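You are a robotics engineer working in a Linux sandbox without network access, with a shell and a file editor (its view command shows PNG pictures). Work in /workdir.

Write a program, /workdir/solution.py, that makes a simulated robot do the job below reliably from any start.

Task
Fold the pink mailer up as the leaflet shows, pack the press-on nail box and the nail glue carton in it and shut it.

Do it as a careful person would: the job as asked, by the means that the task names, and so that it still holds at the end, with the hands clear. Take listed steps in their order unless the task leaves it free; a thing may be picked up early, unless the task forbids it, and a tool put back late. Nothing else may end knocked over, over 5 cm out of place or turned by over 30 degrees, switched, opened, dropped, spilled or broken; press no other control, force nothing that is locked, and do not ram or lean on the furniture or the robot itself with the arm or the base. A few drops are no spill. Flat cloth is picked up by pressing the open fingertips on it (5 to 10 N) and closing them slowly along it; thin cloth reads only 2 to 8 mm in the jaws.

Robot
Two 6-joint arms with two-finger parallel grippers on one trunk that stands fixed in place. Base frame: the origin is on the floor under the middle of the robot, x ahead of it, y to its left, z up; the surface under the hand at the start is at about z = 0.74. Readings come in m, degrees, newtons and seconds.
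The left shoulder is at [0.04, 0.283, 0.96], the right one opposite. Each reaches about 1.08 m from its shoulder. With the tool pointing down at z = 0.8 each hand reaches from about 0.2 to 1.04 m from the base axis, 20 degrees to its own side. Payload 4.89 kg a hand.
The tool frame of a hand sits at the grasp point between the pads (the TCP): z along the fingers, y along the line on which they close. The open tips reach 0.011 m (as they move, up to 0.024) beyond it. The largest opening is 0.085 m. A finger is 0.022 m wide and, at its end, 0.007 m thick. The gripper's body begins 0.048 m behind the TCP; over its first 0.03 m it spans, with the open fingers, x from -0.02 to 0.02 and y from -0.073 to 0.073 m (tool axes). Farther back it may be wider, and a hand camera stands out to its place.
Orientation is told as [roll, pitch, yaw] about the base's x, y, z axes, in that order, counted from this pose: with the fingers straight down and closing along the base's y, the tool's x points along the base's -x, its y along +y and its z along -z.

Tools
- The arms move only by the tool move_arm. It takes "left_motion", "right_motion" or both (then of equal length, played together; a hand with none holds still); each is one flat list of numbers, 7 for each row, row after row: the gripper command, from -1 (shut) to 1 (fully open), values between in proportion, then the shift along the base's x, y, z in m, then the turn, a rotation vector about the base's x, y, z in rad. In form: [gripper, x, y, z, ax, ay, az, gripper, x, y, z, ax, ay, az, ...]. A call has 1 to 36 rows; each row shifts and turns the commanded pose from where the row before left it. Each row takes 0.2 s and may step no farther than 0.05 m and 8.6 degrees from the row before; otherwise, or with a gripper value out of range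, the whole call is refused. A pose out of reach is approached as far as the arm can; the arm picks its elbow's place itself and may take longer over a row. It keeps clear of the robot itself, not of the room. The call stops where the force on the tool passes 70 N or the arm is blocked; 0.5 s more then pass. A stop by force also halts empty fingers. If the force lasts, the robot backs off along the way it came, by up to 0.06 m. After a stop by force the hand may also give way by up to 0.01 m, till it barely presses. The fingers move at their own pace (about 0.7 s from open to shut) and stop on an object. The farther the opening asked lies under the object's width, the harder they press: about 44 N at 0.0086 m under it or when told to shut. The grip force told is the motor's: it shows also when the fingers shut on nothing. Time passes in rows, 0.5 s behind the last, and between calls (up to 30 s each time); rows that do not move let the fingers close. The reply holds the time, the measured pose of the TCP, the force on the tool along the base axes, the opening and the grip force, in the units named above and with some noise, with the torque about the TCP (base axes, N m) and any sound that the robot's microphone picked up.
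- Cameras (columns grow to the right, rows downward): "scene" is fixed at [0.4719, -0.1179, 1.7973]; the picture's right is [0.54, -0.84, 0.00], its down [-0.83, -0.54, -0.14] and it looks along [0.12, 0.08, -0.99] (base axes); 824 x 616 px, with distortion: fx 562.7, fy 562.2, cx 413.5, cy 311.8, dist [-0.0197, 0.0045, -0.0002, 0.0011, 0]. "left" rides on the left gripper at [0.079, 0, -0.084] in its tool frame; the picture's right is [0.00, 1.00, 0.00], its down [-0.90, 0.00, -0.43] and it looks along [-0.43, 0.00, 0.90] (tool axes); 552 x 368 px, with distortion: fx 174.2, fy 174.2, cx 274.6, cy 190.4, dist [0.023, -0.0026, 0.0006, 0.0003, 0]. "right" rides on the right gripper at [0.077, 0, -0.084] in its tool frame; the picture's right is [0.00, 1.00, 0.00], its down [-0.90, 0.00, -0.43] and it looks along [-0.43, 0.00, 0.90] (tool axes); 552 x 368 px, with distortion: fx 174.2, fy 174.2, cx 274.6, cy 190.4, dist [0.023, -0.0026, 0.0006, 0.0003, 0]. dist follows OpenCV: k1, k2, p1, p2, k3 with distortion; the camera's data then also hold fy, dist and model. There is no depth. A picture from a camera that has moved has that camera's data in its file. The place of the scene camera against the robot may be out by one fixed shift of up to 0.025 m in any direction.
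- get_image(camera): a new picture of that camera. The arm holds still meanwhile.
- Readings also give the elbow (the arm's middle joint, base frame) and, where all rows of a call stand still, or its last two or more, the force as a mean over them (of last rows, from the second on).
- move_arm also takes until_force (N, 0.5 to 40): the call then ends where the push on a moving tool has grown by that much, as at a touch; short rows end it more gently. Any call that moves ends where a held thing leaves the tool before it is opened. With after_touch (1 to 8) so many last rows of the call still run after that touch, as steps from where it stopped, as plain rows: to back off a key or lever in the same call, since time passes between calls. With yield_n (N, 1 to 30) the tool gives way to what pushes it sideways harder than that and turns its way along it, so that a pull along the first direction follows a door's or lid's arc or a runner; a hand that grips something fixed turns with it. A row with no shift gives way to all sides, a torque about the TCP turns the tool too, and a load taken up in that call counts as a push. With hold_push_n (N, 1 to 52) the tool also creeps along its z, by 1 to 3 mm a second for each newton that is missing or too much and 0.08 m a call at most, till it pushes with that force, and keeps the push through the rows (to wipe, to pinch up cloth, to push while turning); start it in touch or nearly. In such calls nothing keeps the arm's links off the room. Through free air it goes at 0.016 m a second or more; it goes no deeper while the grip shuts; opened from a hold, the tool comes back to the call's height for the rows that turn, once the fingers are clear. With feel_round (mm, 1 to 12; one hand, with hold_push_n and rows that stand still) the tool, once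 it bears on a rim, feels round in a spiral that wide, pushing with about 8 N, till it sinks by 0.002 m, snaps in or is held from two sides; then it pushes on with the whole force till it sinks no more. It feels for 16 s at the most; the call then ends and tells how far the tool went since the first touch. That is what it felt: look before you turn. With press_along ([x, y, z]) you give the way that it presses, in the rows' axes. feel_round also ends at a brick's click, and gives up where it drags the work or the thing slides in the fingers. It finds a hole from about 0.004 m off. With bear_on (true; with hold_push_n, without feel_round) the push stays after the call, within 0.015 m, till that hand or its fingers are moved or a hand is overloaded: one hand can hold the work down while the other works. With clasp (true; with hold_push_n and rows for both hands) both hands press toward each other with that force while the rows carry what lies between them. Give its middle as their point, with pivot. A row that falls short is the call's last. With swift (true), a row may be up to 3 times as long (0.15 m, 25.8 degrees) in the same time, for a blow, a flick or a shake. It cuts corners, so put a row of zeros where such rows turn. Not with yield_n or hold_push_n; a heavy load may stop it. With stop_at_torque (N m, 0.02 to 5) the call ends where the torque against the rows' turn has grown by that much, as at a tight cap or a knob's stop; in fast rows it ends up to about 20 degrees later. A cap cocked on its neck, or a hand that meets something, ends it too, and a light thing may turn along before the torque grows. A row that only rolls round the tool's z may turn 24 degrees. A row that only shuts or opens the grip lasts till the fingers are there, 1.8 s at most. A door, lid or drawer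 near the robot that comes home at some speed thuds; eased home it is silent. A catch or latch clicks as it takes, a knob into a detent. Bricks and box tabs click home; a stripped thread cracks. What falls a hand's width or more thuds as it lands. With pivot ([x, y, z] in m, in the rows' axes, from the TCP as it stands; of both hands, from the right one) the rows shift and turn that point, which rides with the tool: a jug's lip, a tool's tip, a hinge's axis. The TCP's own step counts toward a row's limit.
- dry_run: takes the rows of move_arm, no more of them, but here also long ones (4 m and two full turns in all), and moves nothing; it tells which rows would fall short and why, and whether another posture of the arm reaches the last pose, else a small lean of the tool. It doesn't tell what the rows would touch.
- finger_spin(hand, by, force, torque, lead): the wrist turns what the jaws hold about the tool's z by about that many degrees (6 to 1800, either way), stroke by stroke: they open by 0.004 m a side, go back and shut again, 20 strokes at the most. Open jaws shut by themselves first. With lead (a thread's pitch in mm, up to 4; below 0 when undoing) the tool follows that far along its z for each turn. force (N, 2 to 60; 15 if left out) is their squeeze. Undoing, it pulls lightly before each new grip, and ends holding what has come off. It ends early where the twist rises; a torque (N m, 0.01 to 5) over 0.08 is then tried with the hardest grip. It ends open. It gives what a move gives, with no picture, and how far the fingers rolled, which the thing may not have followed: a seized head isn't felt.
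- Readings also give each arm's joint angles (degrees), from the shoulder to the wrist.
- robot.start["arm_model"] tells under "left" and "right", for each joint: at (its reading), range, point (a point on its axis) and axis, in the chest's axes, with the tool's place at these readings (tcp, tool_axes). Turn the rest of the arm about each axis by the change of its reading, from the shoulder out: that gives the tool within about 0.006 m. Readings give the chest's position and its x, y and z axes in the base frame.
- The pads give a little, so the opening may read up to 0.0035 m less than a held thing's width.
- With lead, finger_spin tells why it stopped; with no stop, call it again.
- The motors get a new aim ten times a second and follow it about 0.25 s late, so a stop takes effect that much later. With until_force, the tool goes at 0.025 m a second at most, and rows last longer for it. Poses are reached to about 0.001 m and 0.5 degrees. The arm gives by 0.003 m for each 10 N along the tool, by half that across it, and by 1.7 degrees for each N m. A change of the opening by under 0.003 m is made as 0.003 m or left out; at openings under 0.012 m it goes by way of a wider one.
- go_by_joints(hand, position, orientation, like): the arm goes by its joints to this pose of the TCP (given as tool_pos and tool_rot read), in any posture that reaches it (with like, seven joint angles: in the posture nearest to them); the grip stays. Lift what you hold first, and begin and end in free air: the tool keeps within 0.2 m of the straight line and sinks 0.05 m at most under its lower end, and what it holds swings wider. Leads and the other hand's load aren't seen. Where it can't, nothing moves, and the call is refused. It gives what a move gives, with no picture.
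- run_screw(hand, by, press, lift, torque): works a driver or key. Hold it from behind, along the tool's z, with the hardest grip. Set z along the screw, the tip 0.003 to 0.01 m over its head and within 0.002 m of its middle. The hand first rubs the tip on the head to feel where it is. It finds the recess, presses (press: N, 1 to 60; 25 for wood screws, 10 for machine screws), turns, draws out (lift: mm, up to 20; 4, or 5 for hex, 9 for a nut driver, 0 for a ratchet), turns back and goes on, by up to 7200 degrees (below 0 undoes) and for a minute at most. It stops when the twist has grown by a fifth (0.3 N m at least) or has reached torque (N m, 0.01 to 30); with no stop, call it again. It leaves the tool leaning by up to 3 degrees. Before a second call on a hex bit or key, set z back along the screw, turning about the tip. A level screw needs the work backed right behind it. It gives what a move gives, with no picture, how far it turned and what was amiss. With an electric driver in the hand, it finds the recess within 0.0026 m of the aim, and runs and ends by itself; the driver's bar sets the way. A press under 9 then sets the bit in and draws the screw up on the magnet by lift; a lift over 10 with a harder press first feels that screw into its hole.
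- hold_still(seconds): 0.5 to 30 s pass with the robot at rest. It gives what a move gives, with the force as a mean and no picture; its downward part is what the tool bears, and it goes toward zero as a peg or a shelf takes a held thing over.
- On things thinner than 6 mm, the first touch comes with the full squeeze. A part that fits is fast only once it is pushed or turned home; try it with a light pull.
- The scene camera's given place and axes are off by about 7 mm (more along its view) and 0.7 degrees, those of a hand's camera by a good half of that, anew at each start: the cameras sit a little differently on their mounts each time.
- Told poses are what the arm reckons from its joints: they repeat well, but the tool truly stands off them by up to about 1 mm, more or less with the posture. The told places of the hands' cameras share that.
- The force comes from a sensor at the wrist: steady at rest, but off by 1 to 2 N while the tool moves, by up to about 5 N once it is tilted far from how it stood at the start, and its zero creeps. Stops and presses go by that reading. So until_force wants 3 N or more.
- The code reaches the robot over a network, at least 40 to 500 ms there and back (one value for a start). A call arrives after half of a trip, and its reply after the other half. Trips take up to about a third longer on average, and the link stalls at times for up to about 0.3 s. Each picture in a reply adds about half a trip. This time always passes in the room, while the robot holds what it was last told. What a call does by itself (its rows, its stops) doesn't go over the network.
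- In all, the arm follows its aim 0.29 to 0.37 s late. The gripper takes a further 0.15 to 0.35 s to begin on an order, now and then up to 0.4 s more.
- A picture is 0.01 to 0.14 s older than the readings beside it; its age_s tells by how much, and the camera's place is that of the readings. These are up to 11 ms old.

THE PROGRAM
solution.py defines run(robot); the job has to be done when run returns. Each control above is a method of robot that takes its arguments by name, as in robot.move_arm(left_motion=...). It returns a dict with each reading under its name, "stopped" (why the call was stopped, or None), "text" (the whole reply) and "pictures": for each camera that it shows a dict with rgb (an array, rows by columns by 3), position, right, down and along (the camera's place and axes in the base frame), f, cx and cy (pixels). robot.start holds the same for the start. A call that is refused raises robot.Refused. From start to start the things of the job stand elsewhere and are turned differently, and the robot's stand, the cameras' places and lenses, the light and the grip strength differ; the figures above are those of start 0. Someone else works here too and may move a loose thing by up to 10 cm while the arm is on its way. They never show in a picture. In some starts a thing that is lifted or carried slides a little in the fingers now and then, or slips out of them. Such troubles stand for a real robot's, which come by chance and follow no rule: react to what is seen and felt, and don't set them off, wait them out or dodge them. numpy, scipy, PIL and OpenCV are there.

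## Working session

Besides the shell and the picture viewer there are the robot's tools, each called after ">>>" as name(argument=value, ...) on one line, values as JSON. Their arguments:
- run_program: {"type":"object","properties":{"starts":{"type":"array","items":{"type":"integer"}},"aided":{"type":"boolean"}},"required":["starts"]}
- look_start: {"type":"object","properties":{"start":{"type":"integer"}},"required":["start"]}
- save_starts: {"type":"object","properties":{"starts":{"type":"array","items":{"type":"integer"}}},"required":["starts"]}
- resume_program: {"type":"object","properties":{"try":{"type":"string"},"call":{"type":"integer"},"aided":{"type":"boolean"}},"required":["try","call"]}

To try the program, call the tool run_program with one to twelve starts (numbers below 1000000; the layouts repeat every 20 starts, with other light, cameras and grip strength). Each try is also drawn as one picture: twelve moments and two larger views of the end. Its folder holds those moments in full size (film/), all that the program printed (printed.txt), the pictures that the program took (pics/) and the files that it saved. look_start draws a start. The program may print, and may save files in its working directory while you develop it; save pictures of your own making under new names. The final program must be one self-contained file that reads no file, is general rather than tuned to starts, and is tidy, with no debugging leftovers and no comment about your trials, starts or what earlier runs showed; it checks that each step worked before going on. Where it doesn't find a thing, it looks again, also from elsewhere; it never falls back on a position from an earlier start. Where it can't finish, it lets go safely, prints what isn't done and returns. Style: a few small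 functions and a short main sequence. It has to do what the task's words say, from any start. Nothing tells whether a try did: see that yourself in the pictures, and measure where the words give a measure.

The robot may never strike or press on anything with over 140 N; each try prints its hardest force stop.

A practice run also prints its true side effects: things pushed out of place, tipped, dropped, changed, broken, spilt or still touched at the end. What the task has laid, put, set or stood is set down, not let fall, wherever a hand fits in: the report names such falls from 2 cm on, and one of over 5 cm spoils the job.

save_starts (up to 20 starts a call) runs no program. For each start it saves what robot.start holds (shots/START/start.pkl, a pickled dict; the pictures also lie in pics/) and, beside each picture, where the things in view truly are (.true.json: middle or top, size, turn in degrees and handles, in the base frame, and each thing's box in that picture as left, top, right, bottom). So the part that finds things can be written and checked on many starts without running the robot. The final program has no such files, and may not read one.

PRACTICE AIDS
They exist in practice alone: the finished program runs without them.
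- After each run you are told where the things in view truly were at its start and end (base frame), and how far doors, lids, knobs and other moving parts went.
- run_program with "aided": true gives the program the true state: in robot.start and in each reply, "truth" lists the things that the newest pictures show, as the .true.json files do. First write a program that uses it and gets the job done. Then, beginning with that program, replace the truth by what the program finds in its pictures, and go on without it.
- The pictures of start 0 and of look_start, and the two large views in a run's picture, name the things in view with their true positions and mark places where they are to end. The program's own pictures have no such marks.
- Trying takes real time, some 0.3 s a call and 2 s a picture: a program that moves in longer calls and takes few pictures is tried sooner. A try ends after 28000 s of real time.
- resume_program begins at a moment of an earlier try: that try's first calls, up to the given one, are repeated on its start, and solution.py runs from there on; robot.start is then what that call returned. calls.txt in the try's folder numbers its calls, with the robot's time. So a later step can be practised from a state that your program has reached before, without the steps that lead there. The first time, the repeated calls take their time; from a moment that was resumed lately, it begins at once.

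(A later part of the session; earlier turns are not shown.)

```bash
cd /workdir; ls; ls dev dev/f; wc -l dev/f/*
```

```text
dev
pics
runs
shots
solution.py
start0
view
dev:
build.sh
core.py
draw.py
e1.py
e2.py
e3.py
e4.py
e5.py
e6.py
e7.py
f
from.py
lay.py
lib.py
loc.py
loc0.py
m1.py
m2.py
m3.py
mr.py
prof.py
see.py
sheet.py
show.py
sim.py
st.py
steps.py
steps2.py
steps_old1.py
steps_old2.py
steps_old3.py
t1.py
t2.py
t3.py
t4.py
vis.py
vt.py
vt2.py

dev/f:
0_head.py
1_see.py
2_move.py
3_steps.py
4_main.py
9_dev.py
   36 dev/f/0_head.py
  229 dev/f/1_see.py
  162 dev/f/2_move.py
  476 dev/f/3_steps.py
   53 dev/f/4_main.py
   66 dev/f/9_dev.py
 1022 total
```

```bash
cd /workdir; cat dev/f/0_head.py dev/f/1_see.py
```

```text
"""Folds the pink mailer, packs the nail box and the glue carton in it and shuts it.

Lengths are in mm and angles in degrees. Places on the mailer count from the middle of its floor: u toward the lid,
v to its left, z up. The hands are named by their side, 1 (left) or -1; in a hand's poses w = side * v, so that one
path serves either hand. After each step both hand cameras look, a jointed model of the blank is fitted to their
pictures, and the next step is the first one that the mailer still lacks.
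"""
import itertools
import re
from collections import Counter, namedtuple

import cv2
import numpy as np
from scipy.spatial.transform import Rotation

HANDS = {1: 'left', -1: 'right'}
TABLE = 740
DOWN = np.diag([-1., 1., -1.])
Good = namedtuple('Good', 'name length width to spin out drop')
GOODS = {-1: Good('nail glue carton', 85, 40, (2, 50), 0, -12, 4), 1: Good('press-on nail box', 100, 54, (-2, 23), -90, 0, 12)}


class Setback(Exception):
    """A step cannot go on."""


def sin(angle):
    return np.sin(np.radians(angle))


def cos(angle):
    return np.cos(np.radians(angle))


def turn(axes, *angles):
    return Rotation.from_euler(axes, angles if len(axes) > 1 else angles[0], degrees=True).as_matrix()


# ---------------------------------------------------------------- the mailer's model

def both_halves(half):
    return half+[(u, -v) for u, v in half[::-1]]


def blank():
    """The blank's panels, each with its parent, a point and the axis of its crease, and its outline."""
    tuck = [(217.6, 77.1), (249, 77), (257, 75.3), (264, 70.8), (268.6, 64), (270.2, 56)]
    ear = [(57, 90), (57, 136), (60, 139.4), (95, 139.4), (109.5, 113.5), (110.7, 90)]
    wing = [(115.5, 82), (119, 94.5), (127, 106.8), (142.4, 120.8), (162, 131.8), (194, 131.2), (211.6, 82)]
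    panels = {'floor': (None, (0, 0), (0, 0), both_halves([(-54, 93), (54, 93)])),
              'front': ('floor', (-54, 0), (0, 1), both_halves([(-112.5, 10), (-112.5, 90), (-54, 90)])),
              'back': ('floor', (54, 0), (0, -1), both_halves([(54, 90), (113, 90)])),
              'lid': ('back', (113, 0), (0, -1), both_halves([(113, 82), (217.6, 82)])),
              'tuck': ('lid', (217.6, 0), (0, -1), both_halves(tuck))}
    for s in HANDS:
        for name, parent, crease, outline in (
                ('front ear', 'front', 90, [(-u, v) for u, v in ear]),
                ('back ear', 'back', 90, ear),
                ('outer', 'floor', 93.2, [(-55.5, 93.2), (-55.5, 152.4), (55.5, 152.4), (55.5, 93.2)]),
                ('top', ('outer', s), 152.4, [(-52, 152.4), (-52, 159.1), (52, 159.1), (52, 152.4)]),
                ('inner', ('top', s), 159.1, [(-51, 159.1), (-48.3, 216.6), (48.3, 216.6), (51, 159.1)]),
                ('wing', 'lid', 82, wing)):
            panels[name, s] = parent, (0, s*crease), (s, 0), [(u, s*v) for u, v in outline]
    return panels


def rim(corners):
    """Points along an outline; with each, a second one farther along and a third one outside."""
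    points = []
    for p, q in zip(corners, np.roll(corners, -1, 0)):
        length = np.linalg.norm(q-p)
        along = (q-p)/length
        outward = np.array([along[1], -along[0]])
        outward *= np.sign((p-corners.mean(0)) @ outward)
        count = int(length/6+0.3)
        points += [p+(q-p)*(k+0.5)/count+[[0, 0], along, outward] for k in range(count)]
    return np.array(points)


PANELS = blank()
CREASES = list(PANELS)[1:]
OUTLINES = {name: np.array(panel[3], float) for name, panel in PANELS.items()}
RIMS = {name: rim(outline) for name, outline in OUTLINES.items()}
# How far a fit may expect the mailer's place, and each camera's shift and turn on its mount, to be off.
PLACE = {'x': 30, 'y': 30, 'yaw': 10}
MOUNTS = {('mount', s, i): leeway for s in HANDS for i, leeway in enumerate((3, 3, 8, 0.3, 0.3, 0.3))}


def frames(state):
    """Turn and shift that take each panel from the flat blank to where it is."""
    origin = np.array([state['x'], state['y'], TABLE+1.5+54*sin(abs(state['tilt']))])
    placed = {None: (turn('yz', -state['tilt'], state['yaw']), origin)}
    for name, (parent, point, axis, _) in PANELS.items():
        R, t = placed[parent]
        point, bend = np.append(point, 0), cv2.Rodrigues(np.radians(state.get(name, 0))*np.append(axis, 0.))[0]
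        placed[name] = R @ bend, t+R @ (point-bend @ point)
    return placed


# ---------------------------------------------------------------- seeing

WOOD = np.array([185, 148, 100])
GRIPPER = [[(34, 40*s, z) for s in HANDS for z in (-60, -80)]]
GRIPPER += [[(13, 40*s, 14), (13, 53*s, 14), (15, 38*s, -25), (15, 58*s, -25)] for s in HANDS]
GRIPPER += [[(18, 38*s, -25), (18, 68*s, -30), (22, 8*s, -70), (18, 76*s, -70)] for s in HANDS]


def likely(*signs):
    """1 where all these are well above zero, -1 where one is well below."""
    return np.clip(np.min(signs, 0)/0.12, -1, 1)


def across(image, at, normal, offsets):
    return cv2.remap(image, np.float32(at[:, None]+normal[:, None]*offsets[:, None]), None, cv2.INTER_LINEAR)


def disc(radius):
    return cv2.getStructuringElement(cv2.MORPH_ELLIPSE, (2*int(radius)+1,)*2)


class View:
    """A hand camera's picture, with its own gripper masked and its colours balanced on the table's wood."""

    def __init__(self, picture, side, tool):
        self.picture, self.side = picture, side
        self.centre, self.axes = np.array(picture['position'])*1000, np.array([picture[k] for k in ('right', 'down', 'along')])
        parts = [tool[0]+[(x*i, y, z) for x, y, z in part for i in (-1, 1)] @ tool[1].T for part in GRIPPER]
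        self.clear = 1-self.fill(cv2.convexHull(np.float32(self.project({}, part))) for part in parts)
        rgb = cv2.GaussianBlur(np.float32(picture['rgb']), (0, 0), 0.8)
        lit = rgb[(self.clear > 0) & (rgb.sum(2) > np.median(rgb.sum(2)))]
        pinkness = np.log(lit+4) @ [1, -2, 1]
        rgb *= WOOD/lit[pinkness <= np.percentile(pinkness, 35)].mean(0)
        r, g, b = self.logs = np.log(rgb+4).transpose(2, 0, 1)
        self.pinkness, self.pink = rgb @ np.float32([1, -2, 1]), likely(r+b-2*g-0.17)*self.clear
        self.sure = np.float32(cv2.erode(np.uint8(self.pink > 0), disc(1)))-cv2.erode(np.uint8(self.pink < 0), disc(2))

    def like_good(self, side, inside):
        """Likeness to the white and purple box, or to the green carton, which looks redder inside the pink mailer."""
        r, g, b = self.logs
        if side < 0:
            return likely(g-r+(0.35 if inside else 0.1), 4.6-g)
        return np.maximum(likely(2*(b-r+0.3), r-g, r-4), 2*likely(b-r+0.2, r+b-2*g-0.25)+1)

    def project(self, state, points):
        mount = np.array([state.get(('mount', self.side, i), 0.) for i in range(6)])
        q = (points-self.centre) @ self.axes.T @ cv2.Rodrigues(np.radians(mount[3:]))[0]+mount[:3]
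        x, y = np.moveaxis(np.clip(q[..., :2]/np.maximum(q[..., 2:], 1), -4, 4), -1, 0)
        (k1, k2, p1, p2, _), r = self.picture['dist'], np.minimum(x*x+y*y, 5)
        k = 1+r*(k1+r*k2)
        x, y = x*k+2*p1*x*y+p2*(r+2*x*x), y*k+p1*(r+2*y*y)+2*p2*x*y
        return np.stack([self.picture['f']*x+self.picture['cx'], self.picture['fy']*y+self.picture['cy']], -1)

    def on_faces(self, state, placed, points):
        """Pixels of each panel's points, taken on the face that it turns toward the camera."""
        def face(name, R, t):
            return points[name] @ R[:, :2].T+t+R[:, 2]*np.clip(R[:, 2] @ (self.centre-t), -1.5, 1.5)
        return self.project(state, np.concatenate([face(name, *placed[name]) for name in PANELS]))

    def fill(self, polygons):
        mask = np.zeros(self.picture['rgb'].shape[:2], np.uint8)
        for polygon in polygons:
            cv2.fillConvexPoly(mask, np.int32(polygon*8), 1, shift=3)
        return mask

    def silhouette(self, state, placed):
        ends = np.cumsum([len(outline) for outline in OUTLINES.values()])
        return self.fill(np.split(self.on_faces(state, placed, OUTLINES), ends[:-1]))

    def edges(self, state, reach):
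        """Which rim points lie on the silhouette, their normals, where the pink ends across each, and whether it does."""
        placed = frames(state)
        at, along, outside = self.on_faces(state, placed, RIMS).transpose(1, 0, 2)
        normal = (along-at)[:, ::-1]*[1, -1]
        normal *= np.sign(np.sum(normal*(outside-at), 1, keepdims=True))/(np.linalg.norm(normal, axis=1, keepdims=True)+1e-9)
        free = np.float32(self.clear > self.silhouette(state, placed))
        chosen = across(free, at, normal, np.array([2, 3.5])).min(1) > 0.5
        offsets = np.arange(-reach-2, reach+2.1, 0.5)
        profile = across(self.pink, at, normal, offsets)
        drop = np.minimum(profile[:, :-8], -profile[:, 8:])+(profile[:, 3:-5]-profile[:, 5:-3])/2
        best = np.argmax(drop-abs(offsets[4:-4])*0.7/reach, 1)
        at, found = at+normal*offsets[best+4, None], drop[np.arange(len(at)), best] > 0.7
        for _ in range(2):
            profile = across(self.pinkness, at, normal, np.arange(-2.5, 2.6, 0.5))
            share = (profile[:, 1:-1]-profile[:, -1:])/np.maximum(profile[:, :1]-profile[:, -1:], 3)
            at = at+normal*(np.clip(share, 0, 1).sum(1, keepdims=True)-4.5)/2
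        return chosen, normal[chosen], at[chosen], found[chosen]


def cover(views, state):
    """Surely pink pixels less surely other ones inside the mailer's silhouettes."""
    placed = frames(state)
    return sum(view.sure[view.silhouette(state, placed) > 0].sum() for view in views)


def refine(views, state, leeway, reaches=(12, 8, 5, 3, 3, 2)):
    """Fits the values named in leeway to the pink's edges; also gives the share of the outline that then fits."""
    def misses(state):
        placed = frames(state)
        return np.concatenate([np.sum((view.on_faces(state, placed, RIMS)[chosen, 0]-at)*normal, 1)
                               for view, (chosen, normal, at, _) in zip(views, edges)])
    start, stiffness = state, np.array(list(leeway.values()), float)**-2
    for reach in reaches:
        edges = [view.edges(state, reach) for view in views]
        miss, found = misses(state), np.concatenate([edge[3] for edge in edges])
        slopes = np.array([(misses({**state, key: state[key]+0.05})-miss)/0.05 for key in leeway])
        weighted, strayed = slopes*found/(1+(3*miss/reach)**2), np.array([state[key]-start[key] for key in leeway])
        change = np.linalg.solve(weighted @ slopes.T+np.diag(stiffness), weighted @ miss+stiffness*strayed)
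        state = {**state, **{key: state[key]-step for key, step in zip(leeway, change)}}
    return state, np.sum(found & (abs(miss) < 1.5))/max(len(miss), 50)


def follow(views, state, hoped):
    """Fits the mailer to the pictures, when its creases may be as before, as hoped, or anywhere else."""
    doubt, expected = 25, {**state, **hoped}  # an unexpected shape has to explain this many pixels more
    guesses = [{**state, **{key: to+k*(state[key]-to) for key, to in hoped.items()}} for k in (0, 0.2, 0.45, 0.7, 1)]
    guesses = [refine(views, guess, PLACE, (12, 8, 5))[0] for guess in guesses[:5 if hoped else 1]]
    state = max(guesses, key=lambda guess: cover(views, guess)-doubt*(guess is not guesses[0]))
    changes = np.array([0, 4, -4, 8, -8, 16, -16, 25, -25, 35, -35, 45, -45, 57, -57, 70, -70, 90, -90])
    for key in [key for key in CREASES if key in hoped or len(views) > 1]*2:
        angles = np.append(np.clip(expected[key]+changes, -25*(key == 'lid'), max(92, expected[key])), state[key])
        surprise = abs(angles-expected[key])
        angle = angles[np.argmax([cover(views, {**state, key: angle}) for angle in angles]-doubt*(surprise > 1)-surprise/2)]
        if angle != state[key]:
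            state = refine(views, {**state, key: angle}, PLACE, (5, 3))[0]
    leeway = {key: 6 if key in hoped or abs(state[key]-expected[key]) > 1 else 1.5 for key in CREASES}
    return refine(views, state, {**PLACE, **dict.fromkeys(hoped, 6), **leeway})


def search(views, state):
    """Finds a mailer that has been moved, on a coarse grid of places and turns and then on a finer one."""
    for shifts, twists in ((range(-125, 126, 25), range(-48, 49, 16)), (range(-16, 17, 8), range(-12, 13, 4))):
        tried = [{**state, 'x': state['x']+x, 'y': state['y']+y, 'yaw': state['yaw']+yaw}
                 for x, y, yaw in itertools.product(shifts, shifts, twists)]
        state = max(tried, key=lambda guess: cover(views, guess))
    return state


def spot(views, state, likeness, outlines, z, near, span, cell, turns):
    """Matches a flat shape to a plan of the views' likeness at height z; gives the best score, x, y and yaw."""
    reach = max(np.linalg.norm(outline, axis=1).max() for outline in outlines)+12
    half, edge = int(reach/cell), int((span+reach)/cell)
    x, y = np.meshgrid(*(centre+cell*np.arange(-edge, edge+1) for centre in near))
    ground = np.stack([x, y, np.full(x.shape, TABLE+z)], -1)
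    plan = np.max([cv2.remap(np.where(view.clear, likeness(view), -1), np.float32(view.project(state, ground)), None,
                             cv2.INTER_LINEAR, borderValue=-1) for view in views], 0)
    plan, found = cv2.morphologyEx(plan, cv2.MORPH_CLOSE, disc(6/cell)), []
    for yaw in turns:
        shape = np.zeros((2*half+1,)*2, np.uint8)
        for outline in outlines:
            cv2.fillConvexPoly(shape, np.int32((outline @ turn('z', -yaw)[:2, :2]/cell+half)*8), 1, shift=3)
        ring = cv2.dilate(shape, disc(9/cell))-shape
        scores = cv2.matchTemplate(plan, np.float32(shape/shape.sum()-0.5*ring/ring.sum()), cv2.TM_CCORR)
        _, score, _, (i, j) = cv2.minMaxLoc(scores)
        found.append((score, x[j+half, i+half], y[j+half, i+half], yaw))
    return max(found)


def spot_good(views, state, side, near, span, z=17, inside=False):
    """A good's x, y and yaw if the views show its top within this span, else None."""
    def match(*where):
        return spot(views, state, lambda view: view.like_good(side, inside), [outline], z, *where)
    outline = np.array(both_halves([(-1, 1), (1, 1)]))*GOODS[side][1:3]/2
    _, x, y, yaw = match(near, span, 3, range(-90, 90, 6))
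    score, *place = match((x, y), 25, 1, yaw+np.arange(-12, 13, 1.5))
    return np.array(place) if score > (0.95 if side > 0 else 0.6) else None
```

```bash
cd /workdir; cat dev/f/2_move.py dev/f/4_main.py dev/f/9_dev.py
```

```text
# ---------------------------------------------------------------- moving

def pose(u, w, z, out=0, back=0, spin=0, gap=0, x=0, y=0, swing=0):
    """A hand's pose as (place, axes, opening), by the middle of its fingertips or a point (x, y) beside it.

    From pointing down the hand spins about itself, leans out to its side and back toward the lid, and swings about z.
    """
    R = turn('z', -swing) @ turn('zxy', spin, -out, back) @ DOWN
    tips = np.sqrt(57.5**2-(gap/2-5.7)**2)-33.2
    return np.array([u, w, z])-R @ [x, y, tips], R, gap


def beside(point, normal, clear=0, **lean):
    """Pose of the shut fingers when their tip touches the card at this point of its middle plane."""
    half = abs(np.array(normal) @ pose(0, 0, 0, **lean)[1][:, :2]) @ [11, 7]
    return pose(*np.add(point, np.multiply(normal, 1.5+clear+half)), **lean)


def raised(p, height, along=0):
    return p[0]+[0, 0, height]-along*p[1][:, 2], p[1], p[2]


def gripping(p, *gaps):
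    return [(*p[:2], gap) for gap in gaps]


def in_steps(ways, step):
    """Fills poses into the hands' ways, so that no step is longer than a row may be."""
    filled = {s: way[:1] for s, way in ways.items()}
    for i in range(1, max(map(len, ways.values()))):
        legs = {s: (way[i][0]-way[i-1][0], Rotation.from_matrix(way[i][1] @ way[i-1][1].T)) for s, way in ways.items()}
        n = int(max(max(np.linalg.norm(shift)/step, twist.magnitude()/0.148) for shift, twist in legs.values())-1e-6)+1
        for s, (shift, twist) in legs.items():
            p, R, _ = ways[s][i-1]
            filled[s] += [(p+shift*k/n, (twist**(k/n)).as_matrix() @ R, ways[s][i][2]) for k in range(1, n+1)]
    return filled


def rows(way):
    return [float(x) for (p0, R0, _), (p, R, gap) in zip(way, way[1:])
            for x in (gap/42.5-1, *(p-p0)/1000, *Rotation.from_matrix(R @ R0.T).as_rotvec())]


class Job:
    """The robot, and what is known of the mailer and the goods."""

    def __init__(self, robot):
        self.robot, self.reading, self.clicked = robot, robot.start, False
        self.aim = {s: (*self.measured(s), 85.) for s in HANDS}
        self.level = dict.fromkeys(HANDS, 0.)
        self.state = dict.fromkeys([*PLACE, 'tilt', *CREASES, *MOUNTS], 0.)
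        self.home, self.goods, self.packed = None, {}, dict.fromkeys(HANDS, False)

    def read(self, side, name):
        return np.array(self.reading[f'{HANDS[side]}_{name}'])

    def measured(self, side):
        return self.read(side, 'tool_pos')*1000, turn('xyz', *self.read(side, 'tool_rot')) @ DOWN

    def opening(self, side):
        return self.read(side, 'opening')*1000

    def frame(self, side):
        """Origin and axes in which this hand's poses are given."""
        axes = turn('z', self.state['yaw']) @ np.diag([1, side, 1])
        return np.array([self.state['x'], self.state['y'], TABLE+self.level[side]]), axes

    def force(self, side):
        return self.read(side, 'wrist_force') @ self.frame(side)[1]

    def to_base(self, side, p):
        origin, axes = self.frame(side)
        return origin+axes @ p[0], axes @ p[1] @ np.diag([1, side, 1]), p[2]

    def held(self, side):
        """The pose that this hand was last told."""
        (origin, axes), (p, R, gap) = self.frame(side), self.aim[side]
        return (p-origin) @ axes, axes.T @ R @ np.diag([1, side, 1]), gap

    def settle(self, side):
        self.aim[side] = (*self.measured(side), self.aim[side][2])

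    def go(self, paths, step=45.):
        """Moves each named hand through its list of poses, in rows no longer than step."""
        count = max(map(len, paths.values()))
        ways = {s: [self.to_base(s, p) for p in path+path[-1:]*(count-len(path))] for s, path in paths.items()}
        for _ in range(12):
            before, done = dict(self.aim), 36
            ways = {s: way[1:] for s, way in in_steps({s: [before[s]]+way for s, way in ways.items()}, step).items()}
            self.reading = self.robot.move_arm(**{f'{HANDS[s]}_motion': rows([before[s]]+way[:done]) for s, way in ways.items()})
            self.aim.update({s: way[:done][-1] for s, way in ways.items()})
            text, stop = self.reading['text'], self.reading['stopped']
            self.clicked |= 'click' in text
            for s in HANDS:
                if stop or s in ways and re.search(HANDS[s]+'.*short', text):
                    self.settle(s)
            if stop and 'left the tool' not in stop:
                raise Setback(stop)
            if stop:  # card that slides off a pushing finger stops the call too: go on from that row
                done, count = int(re.search(r'row (\d+)', stop)[1])-1, max(map(len, ways.values()))
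                ways = {s: ways.get(s, [before[s]]*count) for s in HANDS}
            ways = {s: way[done:] for s, way in ways.items()}
            if not any(ways.values()):
                return
        raise Setback('a move was stopped again and again')

    def picture(self, side):
        reply = self.robot.get_image(camera=HANDS[side])
        self.clicked |= 'click' in reply['text']
        return View(reply['pictures'][HANDS[side]], side, self.measured(side))


# ---------------------------------------------------------------- looking

OBLIQUE = pose(-40, 110, 235, out=20, back=-15, spin=-45, gap=85)
CROSSWISE = pose(20, 130, 200, out=15, spin=-135, gap=85)
HIGH = pose(0, 190, 310, gap=85)


def views_from(job, p, sides=HANDS):
    """Pictures from this pose over the mailer, taken square to the robot whichever way the mailer lies."""
    yaw, job.state['yaw'] = job.state['yaw'], 0
    try:
        job.go({s: [p] for s in sides})
    finally:
        job.state['yaw'] = yaw
    return [job.picture(s) for s in sides]


def survey(job):
    """Finds the flat blank and the goods, learns from the blank how the cameras sit, and picks a place to work."""
    for x, y in ((500, 0), (400, 0), (600, 0), (500, 130), (500, -130)):
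        job.state.update(x=x, y=y)
        views = views_from(job, HIGH)
        score, *place = spot(views, job.state, lambda view: view.pink, OUTLINES.values(), 3, (x, y), 400, 6, range(-180, 180, 4))
        if score < 0.6:
            continue
        job.state.update(zip(PLACE, place))
        views += views_from(job, CROSSWISE)+views_from(job, OBLIQUE)
        state, share = refine(views, job.state, {**PLACE, **MOUNTS}, (16, 12, 8, 5, 3, 3, 2))
        job.goods = {s: spot_good(views[:2], state, s, (x, y), 550) for s in HANDS}
        if share > 0.8 and all(place is not None for place in job.goods.values()):
            job.state, job.first_x = state, state['x']
            job.home = np.array([np.clip(490, state['x']-65, state['x']+70), (job.goods[1][1]+job.goods[-1][1])/2])
            return
    raise Setback('the flat mailer and both goods were not found')


def look(job, hoped, sides=HANDS):
    """Finds the mailer's place and creases anew; with both hands free, also from elsewhere if need be."""
    views = views_from(job, OBLIQUE, sides)
    state, share = follow(views, job.state, hoped)
    for p in (None, HIGH, CROSSWISE)[:3 if len(sides) > 1 else 1]:
        if share < 0.7:
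            views = views_from(job, p)+views_from(job, OBLIQUE) if p else views
            moved = search(views, {**job.state, **hoped})
            state, share = follow(views, {**job.state, **{key: moved[key] for key in PLACE}}, hoped)
    if share < 0.5:
        raise Setback('the mailer is not to be made out')
    job.state = {**state, 'tilt': 0}


# ---------------------------------------------------------------- the order of the work

def lacking(job):
    """The steps that the mailer still lacks, in the leaflet's order."""
    state, near = job.state, 1 if job.state['y'] > 0 else -1
    loose = not any(locked(job, s) for s in HANDS)
    astray = np.linalg.norm(job.home-[state['x'], state['y']]) > 35 or abs(state['yaw']) > 9
    done = not loose and lid_angle(job) > 84 and all(job.packed.values())
    steps = [(state['front'] < 38, raise_front), (state['back'] < 42, raise_back), (astray, centre), (state['front'] < 59, bend_front)]
    steps += [(loose and min(state['front ear', s], state['back ear', s]) < 66 and state['outer', s] < 25, fold_ears, s)
              for s in (-near, near)]
    steps += [(not locked(job, s), roll_side, s) for s in (near, -near)]
    steps += [(lid_angle(job) > -6 and not all(job.packed.values()), lean_lid)]+[(not job.packed[s], pack, s) for s in (-1, 1)]
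    steps += [(state['wing', s] < 80 and state['tuck'] < 25, fold_wing, s) for s in HANDS]+[(True, shut)]
    return [] if done else [step[1:] for step in steps if step[0]]


def back_off(job):
    """Opens both hands and draws them away, along the fingers and upward."""
    for s in HANDS:
        job.settle(s)
    ways = {s: gripping(job.held(s), *[min(85, job.opening(s)+20)]*4) for s in HANDS}
    job.go({s: way+[raised(way[0], 10, 50), raised(way[0], 90, 60)] for s, way in ways.items()})


def work(job):
    """Takes step after step and looks at what each did; a step that only eases the later ones may be given up."""
    tries, easing = Counter(), {centre: 4, bend_front: 2, lean_lid: 2}
    while steps := [step for step in lacking(job) if tries[step] < easing.get(step[0], np.inf)]:
        action, *side = step = steps[0]
        if tries[step] == 6:
            raise Setback(f'{action.__name__} did not work')
        tries[step] += 1
        try:
            hoped = action(job, *side)
        except Setback as setback:
            print(f'{action.__name__}: {setback}')
            back_off(job)
            hoped = {}
        look(job, hoped)


def run(robot):
    job = Job(robot)
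    try:
        survey(job)
        work(job)
        print('The mailer is folded, packed and shut.')
    except (Setback, robot.Refused) as setback:
        print(f'Gave up: {setback}. Not done:', ', '.join(step[0].__name__ for step in lacking(job)) if job.home is not None else 'all')
        back_off(job)


# ---------------------------------------------------------------- DEV
import os, sys, pickle, builtins
LOCAL = os.path.exists('sim.py')
def print(*x):
    builtins.print(*x, file=None if LOCAL else open('trace.txt', 'a'))
NAMES = {'front wall': 'front', 'back wall': 'back', 'lid': 'lid', 'tuck flap': 'tuck'}
for s_, h_ in HANDS.items():
    NAMES.update({f'{h_} {n}': (k, s_) for n, k in (('front ear', 'front ear'), ('back ear', 'back ear'), ('outer wall', 'outer'), ('wall top', 'top'), ('inner wall', 'inner'), ('lid wing', 'wing'))})
def short(k): return k[0].upper() if isinstance(k, str) and k in PANELS and k != 'tuck' else k if isinstance(k, str) else 'lr'[k[1] < 0]+''.join(w[0] for w in k[0].split()).upper()
class D: calls = 0; n = 0; truth = {}; things = {}; job = None; snd = ''; said = {}; step = 'survey'
class Proxy:
    def __init__(s, r): s.r, s.start, s.Refused = r, r.start, r.Refused
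    def move_arm(s, **kw):
        r = s.r.move_arm(**kw); D.calls += 1; j = D.job; f = sys._getframe(2); j.reading = r
        D.snd += ''.join(f' {k.upper()}' for k in ('click', 'thud', 'crack') if k in r['text'])
        line = f"{D.calls} {f.f_code.co_name}:{f.f_lineno} t{r['time']}"
        for h in HANDS:
            line += f" | F{j.force(h).round().astype(int).tolist()} o{j.opening(h):.1f} g{j.read(h, 'grasp_force'):.0f}".replace(', ', ',')
        extra = [l for l in r['text'].split('\n') if not re.match(r'(time|chest|left_|right_|(left|right) joints allow)', l)]
        if not LOCAL: print(line, *extra)
        if r['stopped']: print(f' STOP {D.calls} {f.f_code.co_name}:{f.f_lineno}', r['stopped'][:90])
        elif 'short' in r['text']: print(f' SHORT {D.calls} {f.f_code.co_name}:{f.f_lineno}', [l[:120] for l in extra if 'short' in l])
        return r
    def get_image(s, camera):
        r = s.r.get_image(camera=camera); D.calls += 1; D.n += 1; j = D.job
        for t in r.get('truth') or []:
            n = t['name'].replace('pink mailer ', ''); D.things[n] = t
            if n == 'pink mailer': D.truth.update(x=t['centre'][0]*1000, y=t['centre'][1]*1000, yaw=t['yaw']+90)
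            if n in NAMES: D.truth[NAMES[n]] = t['now']
        if not LOCAL: pickle.dump(dict(tag=D.step, cam=camera, pic=r['pictures'][camera], truth=r.get('truth'), state=dict(j.state), call=D.calls, job={k: v for k, v in vars(j).items() if k not in ('robot', 'reading')},
                                       reading={k: v for k, v in j.reading.items() if k != 'pictures'}), open(f'log{D.n:03d}_{D.step}_{camera}.pkl', 'wb'))
        return r
def tell(tag, st):
    T = D.truth; e = ''
    if 'x' in T: e = ' '.join(f'{st[k]-T[k]:+.1f}' for k in PLACE)
    ang = [f'{short(k)}{st[k]:.0f}'+(f'/{T[k]:.0f}' if abs(st[k]-T.get(k, st[k])) > 4 else '') for k in CREASES
           if abs(st[k]-D.said.get(k, (0, 0))[0]) > 3 or abs(T.get(k, st[k])-D.said.get(k, (0, 0))[1]) > 3 and k in T if not D.said.update({k: (st[k], T.get(k, st[k]))})]
    print(f"{tag} c{D.calls} p{D.n} t{D.job.reading['time']:.0f}{D.snd} {st['x']:.0f},{st['y']:.0f},{st['yaw']:.0f} q{D.share:.2f} [{e}]", *ang); D.snd = ''; D.truth = {}
def wrap(name, before=None, after=None):
    f = globals()[name]
    def g(*a, **k):
        if before: before(*a, **k)
        r = f(*a, **k)
        if after: after(r, *a, **k)
        return r
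    g.__name__ = name; globals()[name] = g
wrap('refine', after=lambda r, *a: setattr(D, 'share', r[1]))
wrap('search', before=lambda *a: print(f' search q{D.share:.2f}'))
wrap('look', after=lambda r, j, h, s=HANDS: tell(D.step+'.'*(len(s) < 2), j.state))
wrap('survey', after=lambda r, j: (tell('survey', j.state), print(' mounts', [round(float(j.state[k]), 1) for k in MOUNTS])))
wrap('lift_front', after=lambda r, j, s, *a: print(f' lift {r} level {j.level[s]:.1f}'))
def _good(r, v, st, side, near, span, z=17, red=0):
    t = D.things.get(GOODS[side].name)
    print(f'  good{side} span{span} z{z} s{D.score:.2f}', None if r is None else on_mailer(D.job, side, r).round().tolist(),
          t and r is not None and f"err {r[0]-t['centre'][0]*1000:+.0f} {r[1]-t['centre'][1]*1000:+.0f} {(r[2]-t['yaw']+90) % 180-90:+.0f} z{t['centre'][2]*1000-740+8.5:.0f} tilt{t['tilt']}" or '')
wrap('spot', after=lambda r, *a: setattr(D, 'score', r[0])); wrap('spot_good', after=_good)
for n_ in ('raise_front', 'raise_back', 'centre', 'bend_front', 'fold_ears', 'roll_side', 'lean_lid', 'pack', 'fold_wing', 'shut'):
    def _b(j, *s, n=n_):
        D.step = n+''.join(map(str, s))
        if LOCAL and not os.environ.get('NOSAVE'): j.robot.r.save(f'/tmp/{D.step}.pkl'); pickle.dump({k: v for k, v in vars(j).items() if k not in ('robot', 'reading')}, open(f'/tmp/{D.step}.job', 'wb'))
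    wrap(n_, before=_b)
_Job = Job
def Job(robot):
    D.job = _Job(Proxy(robot)); return D.job
```

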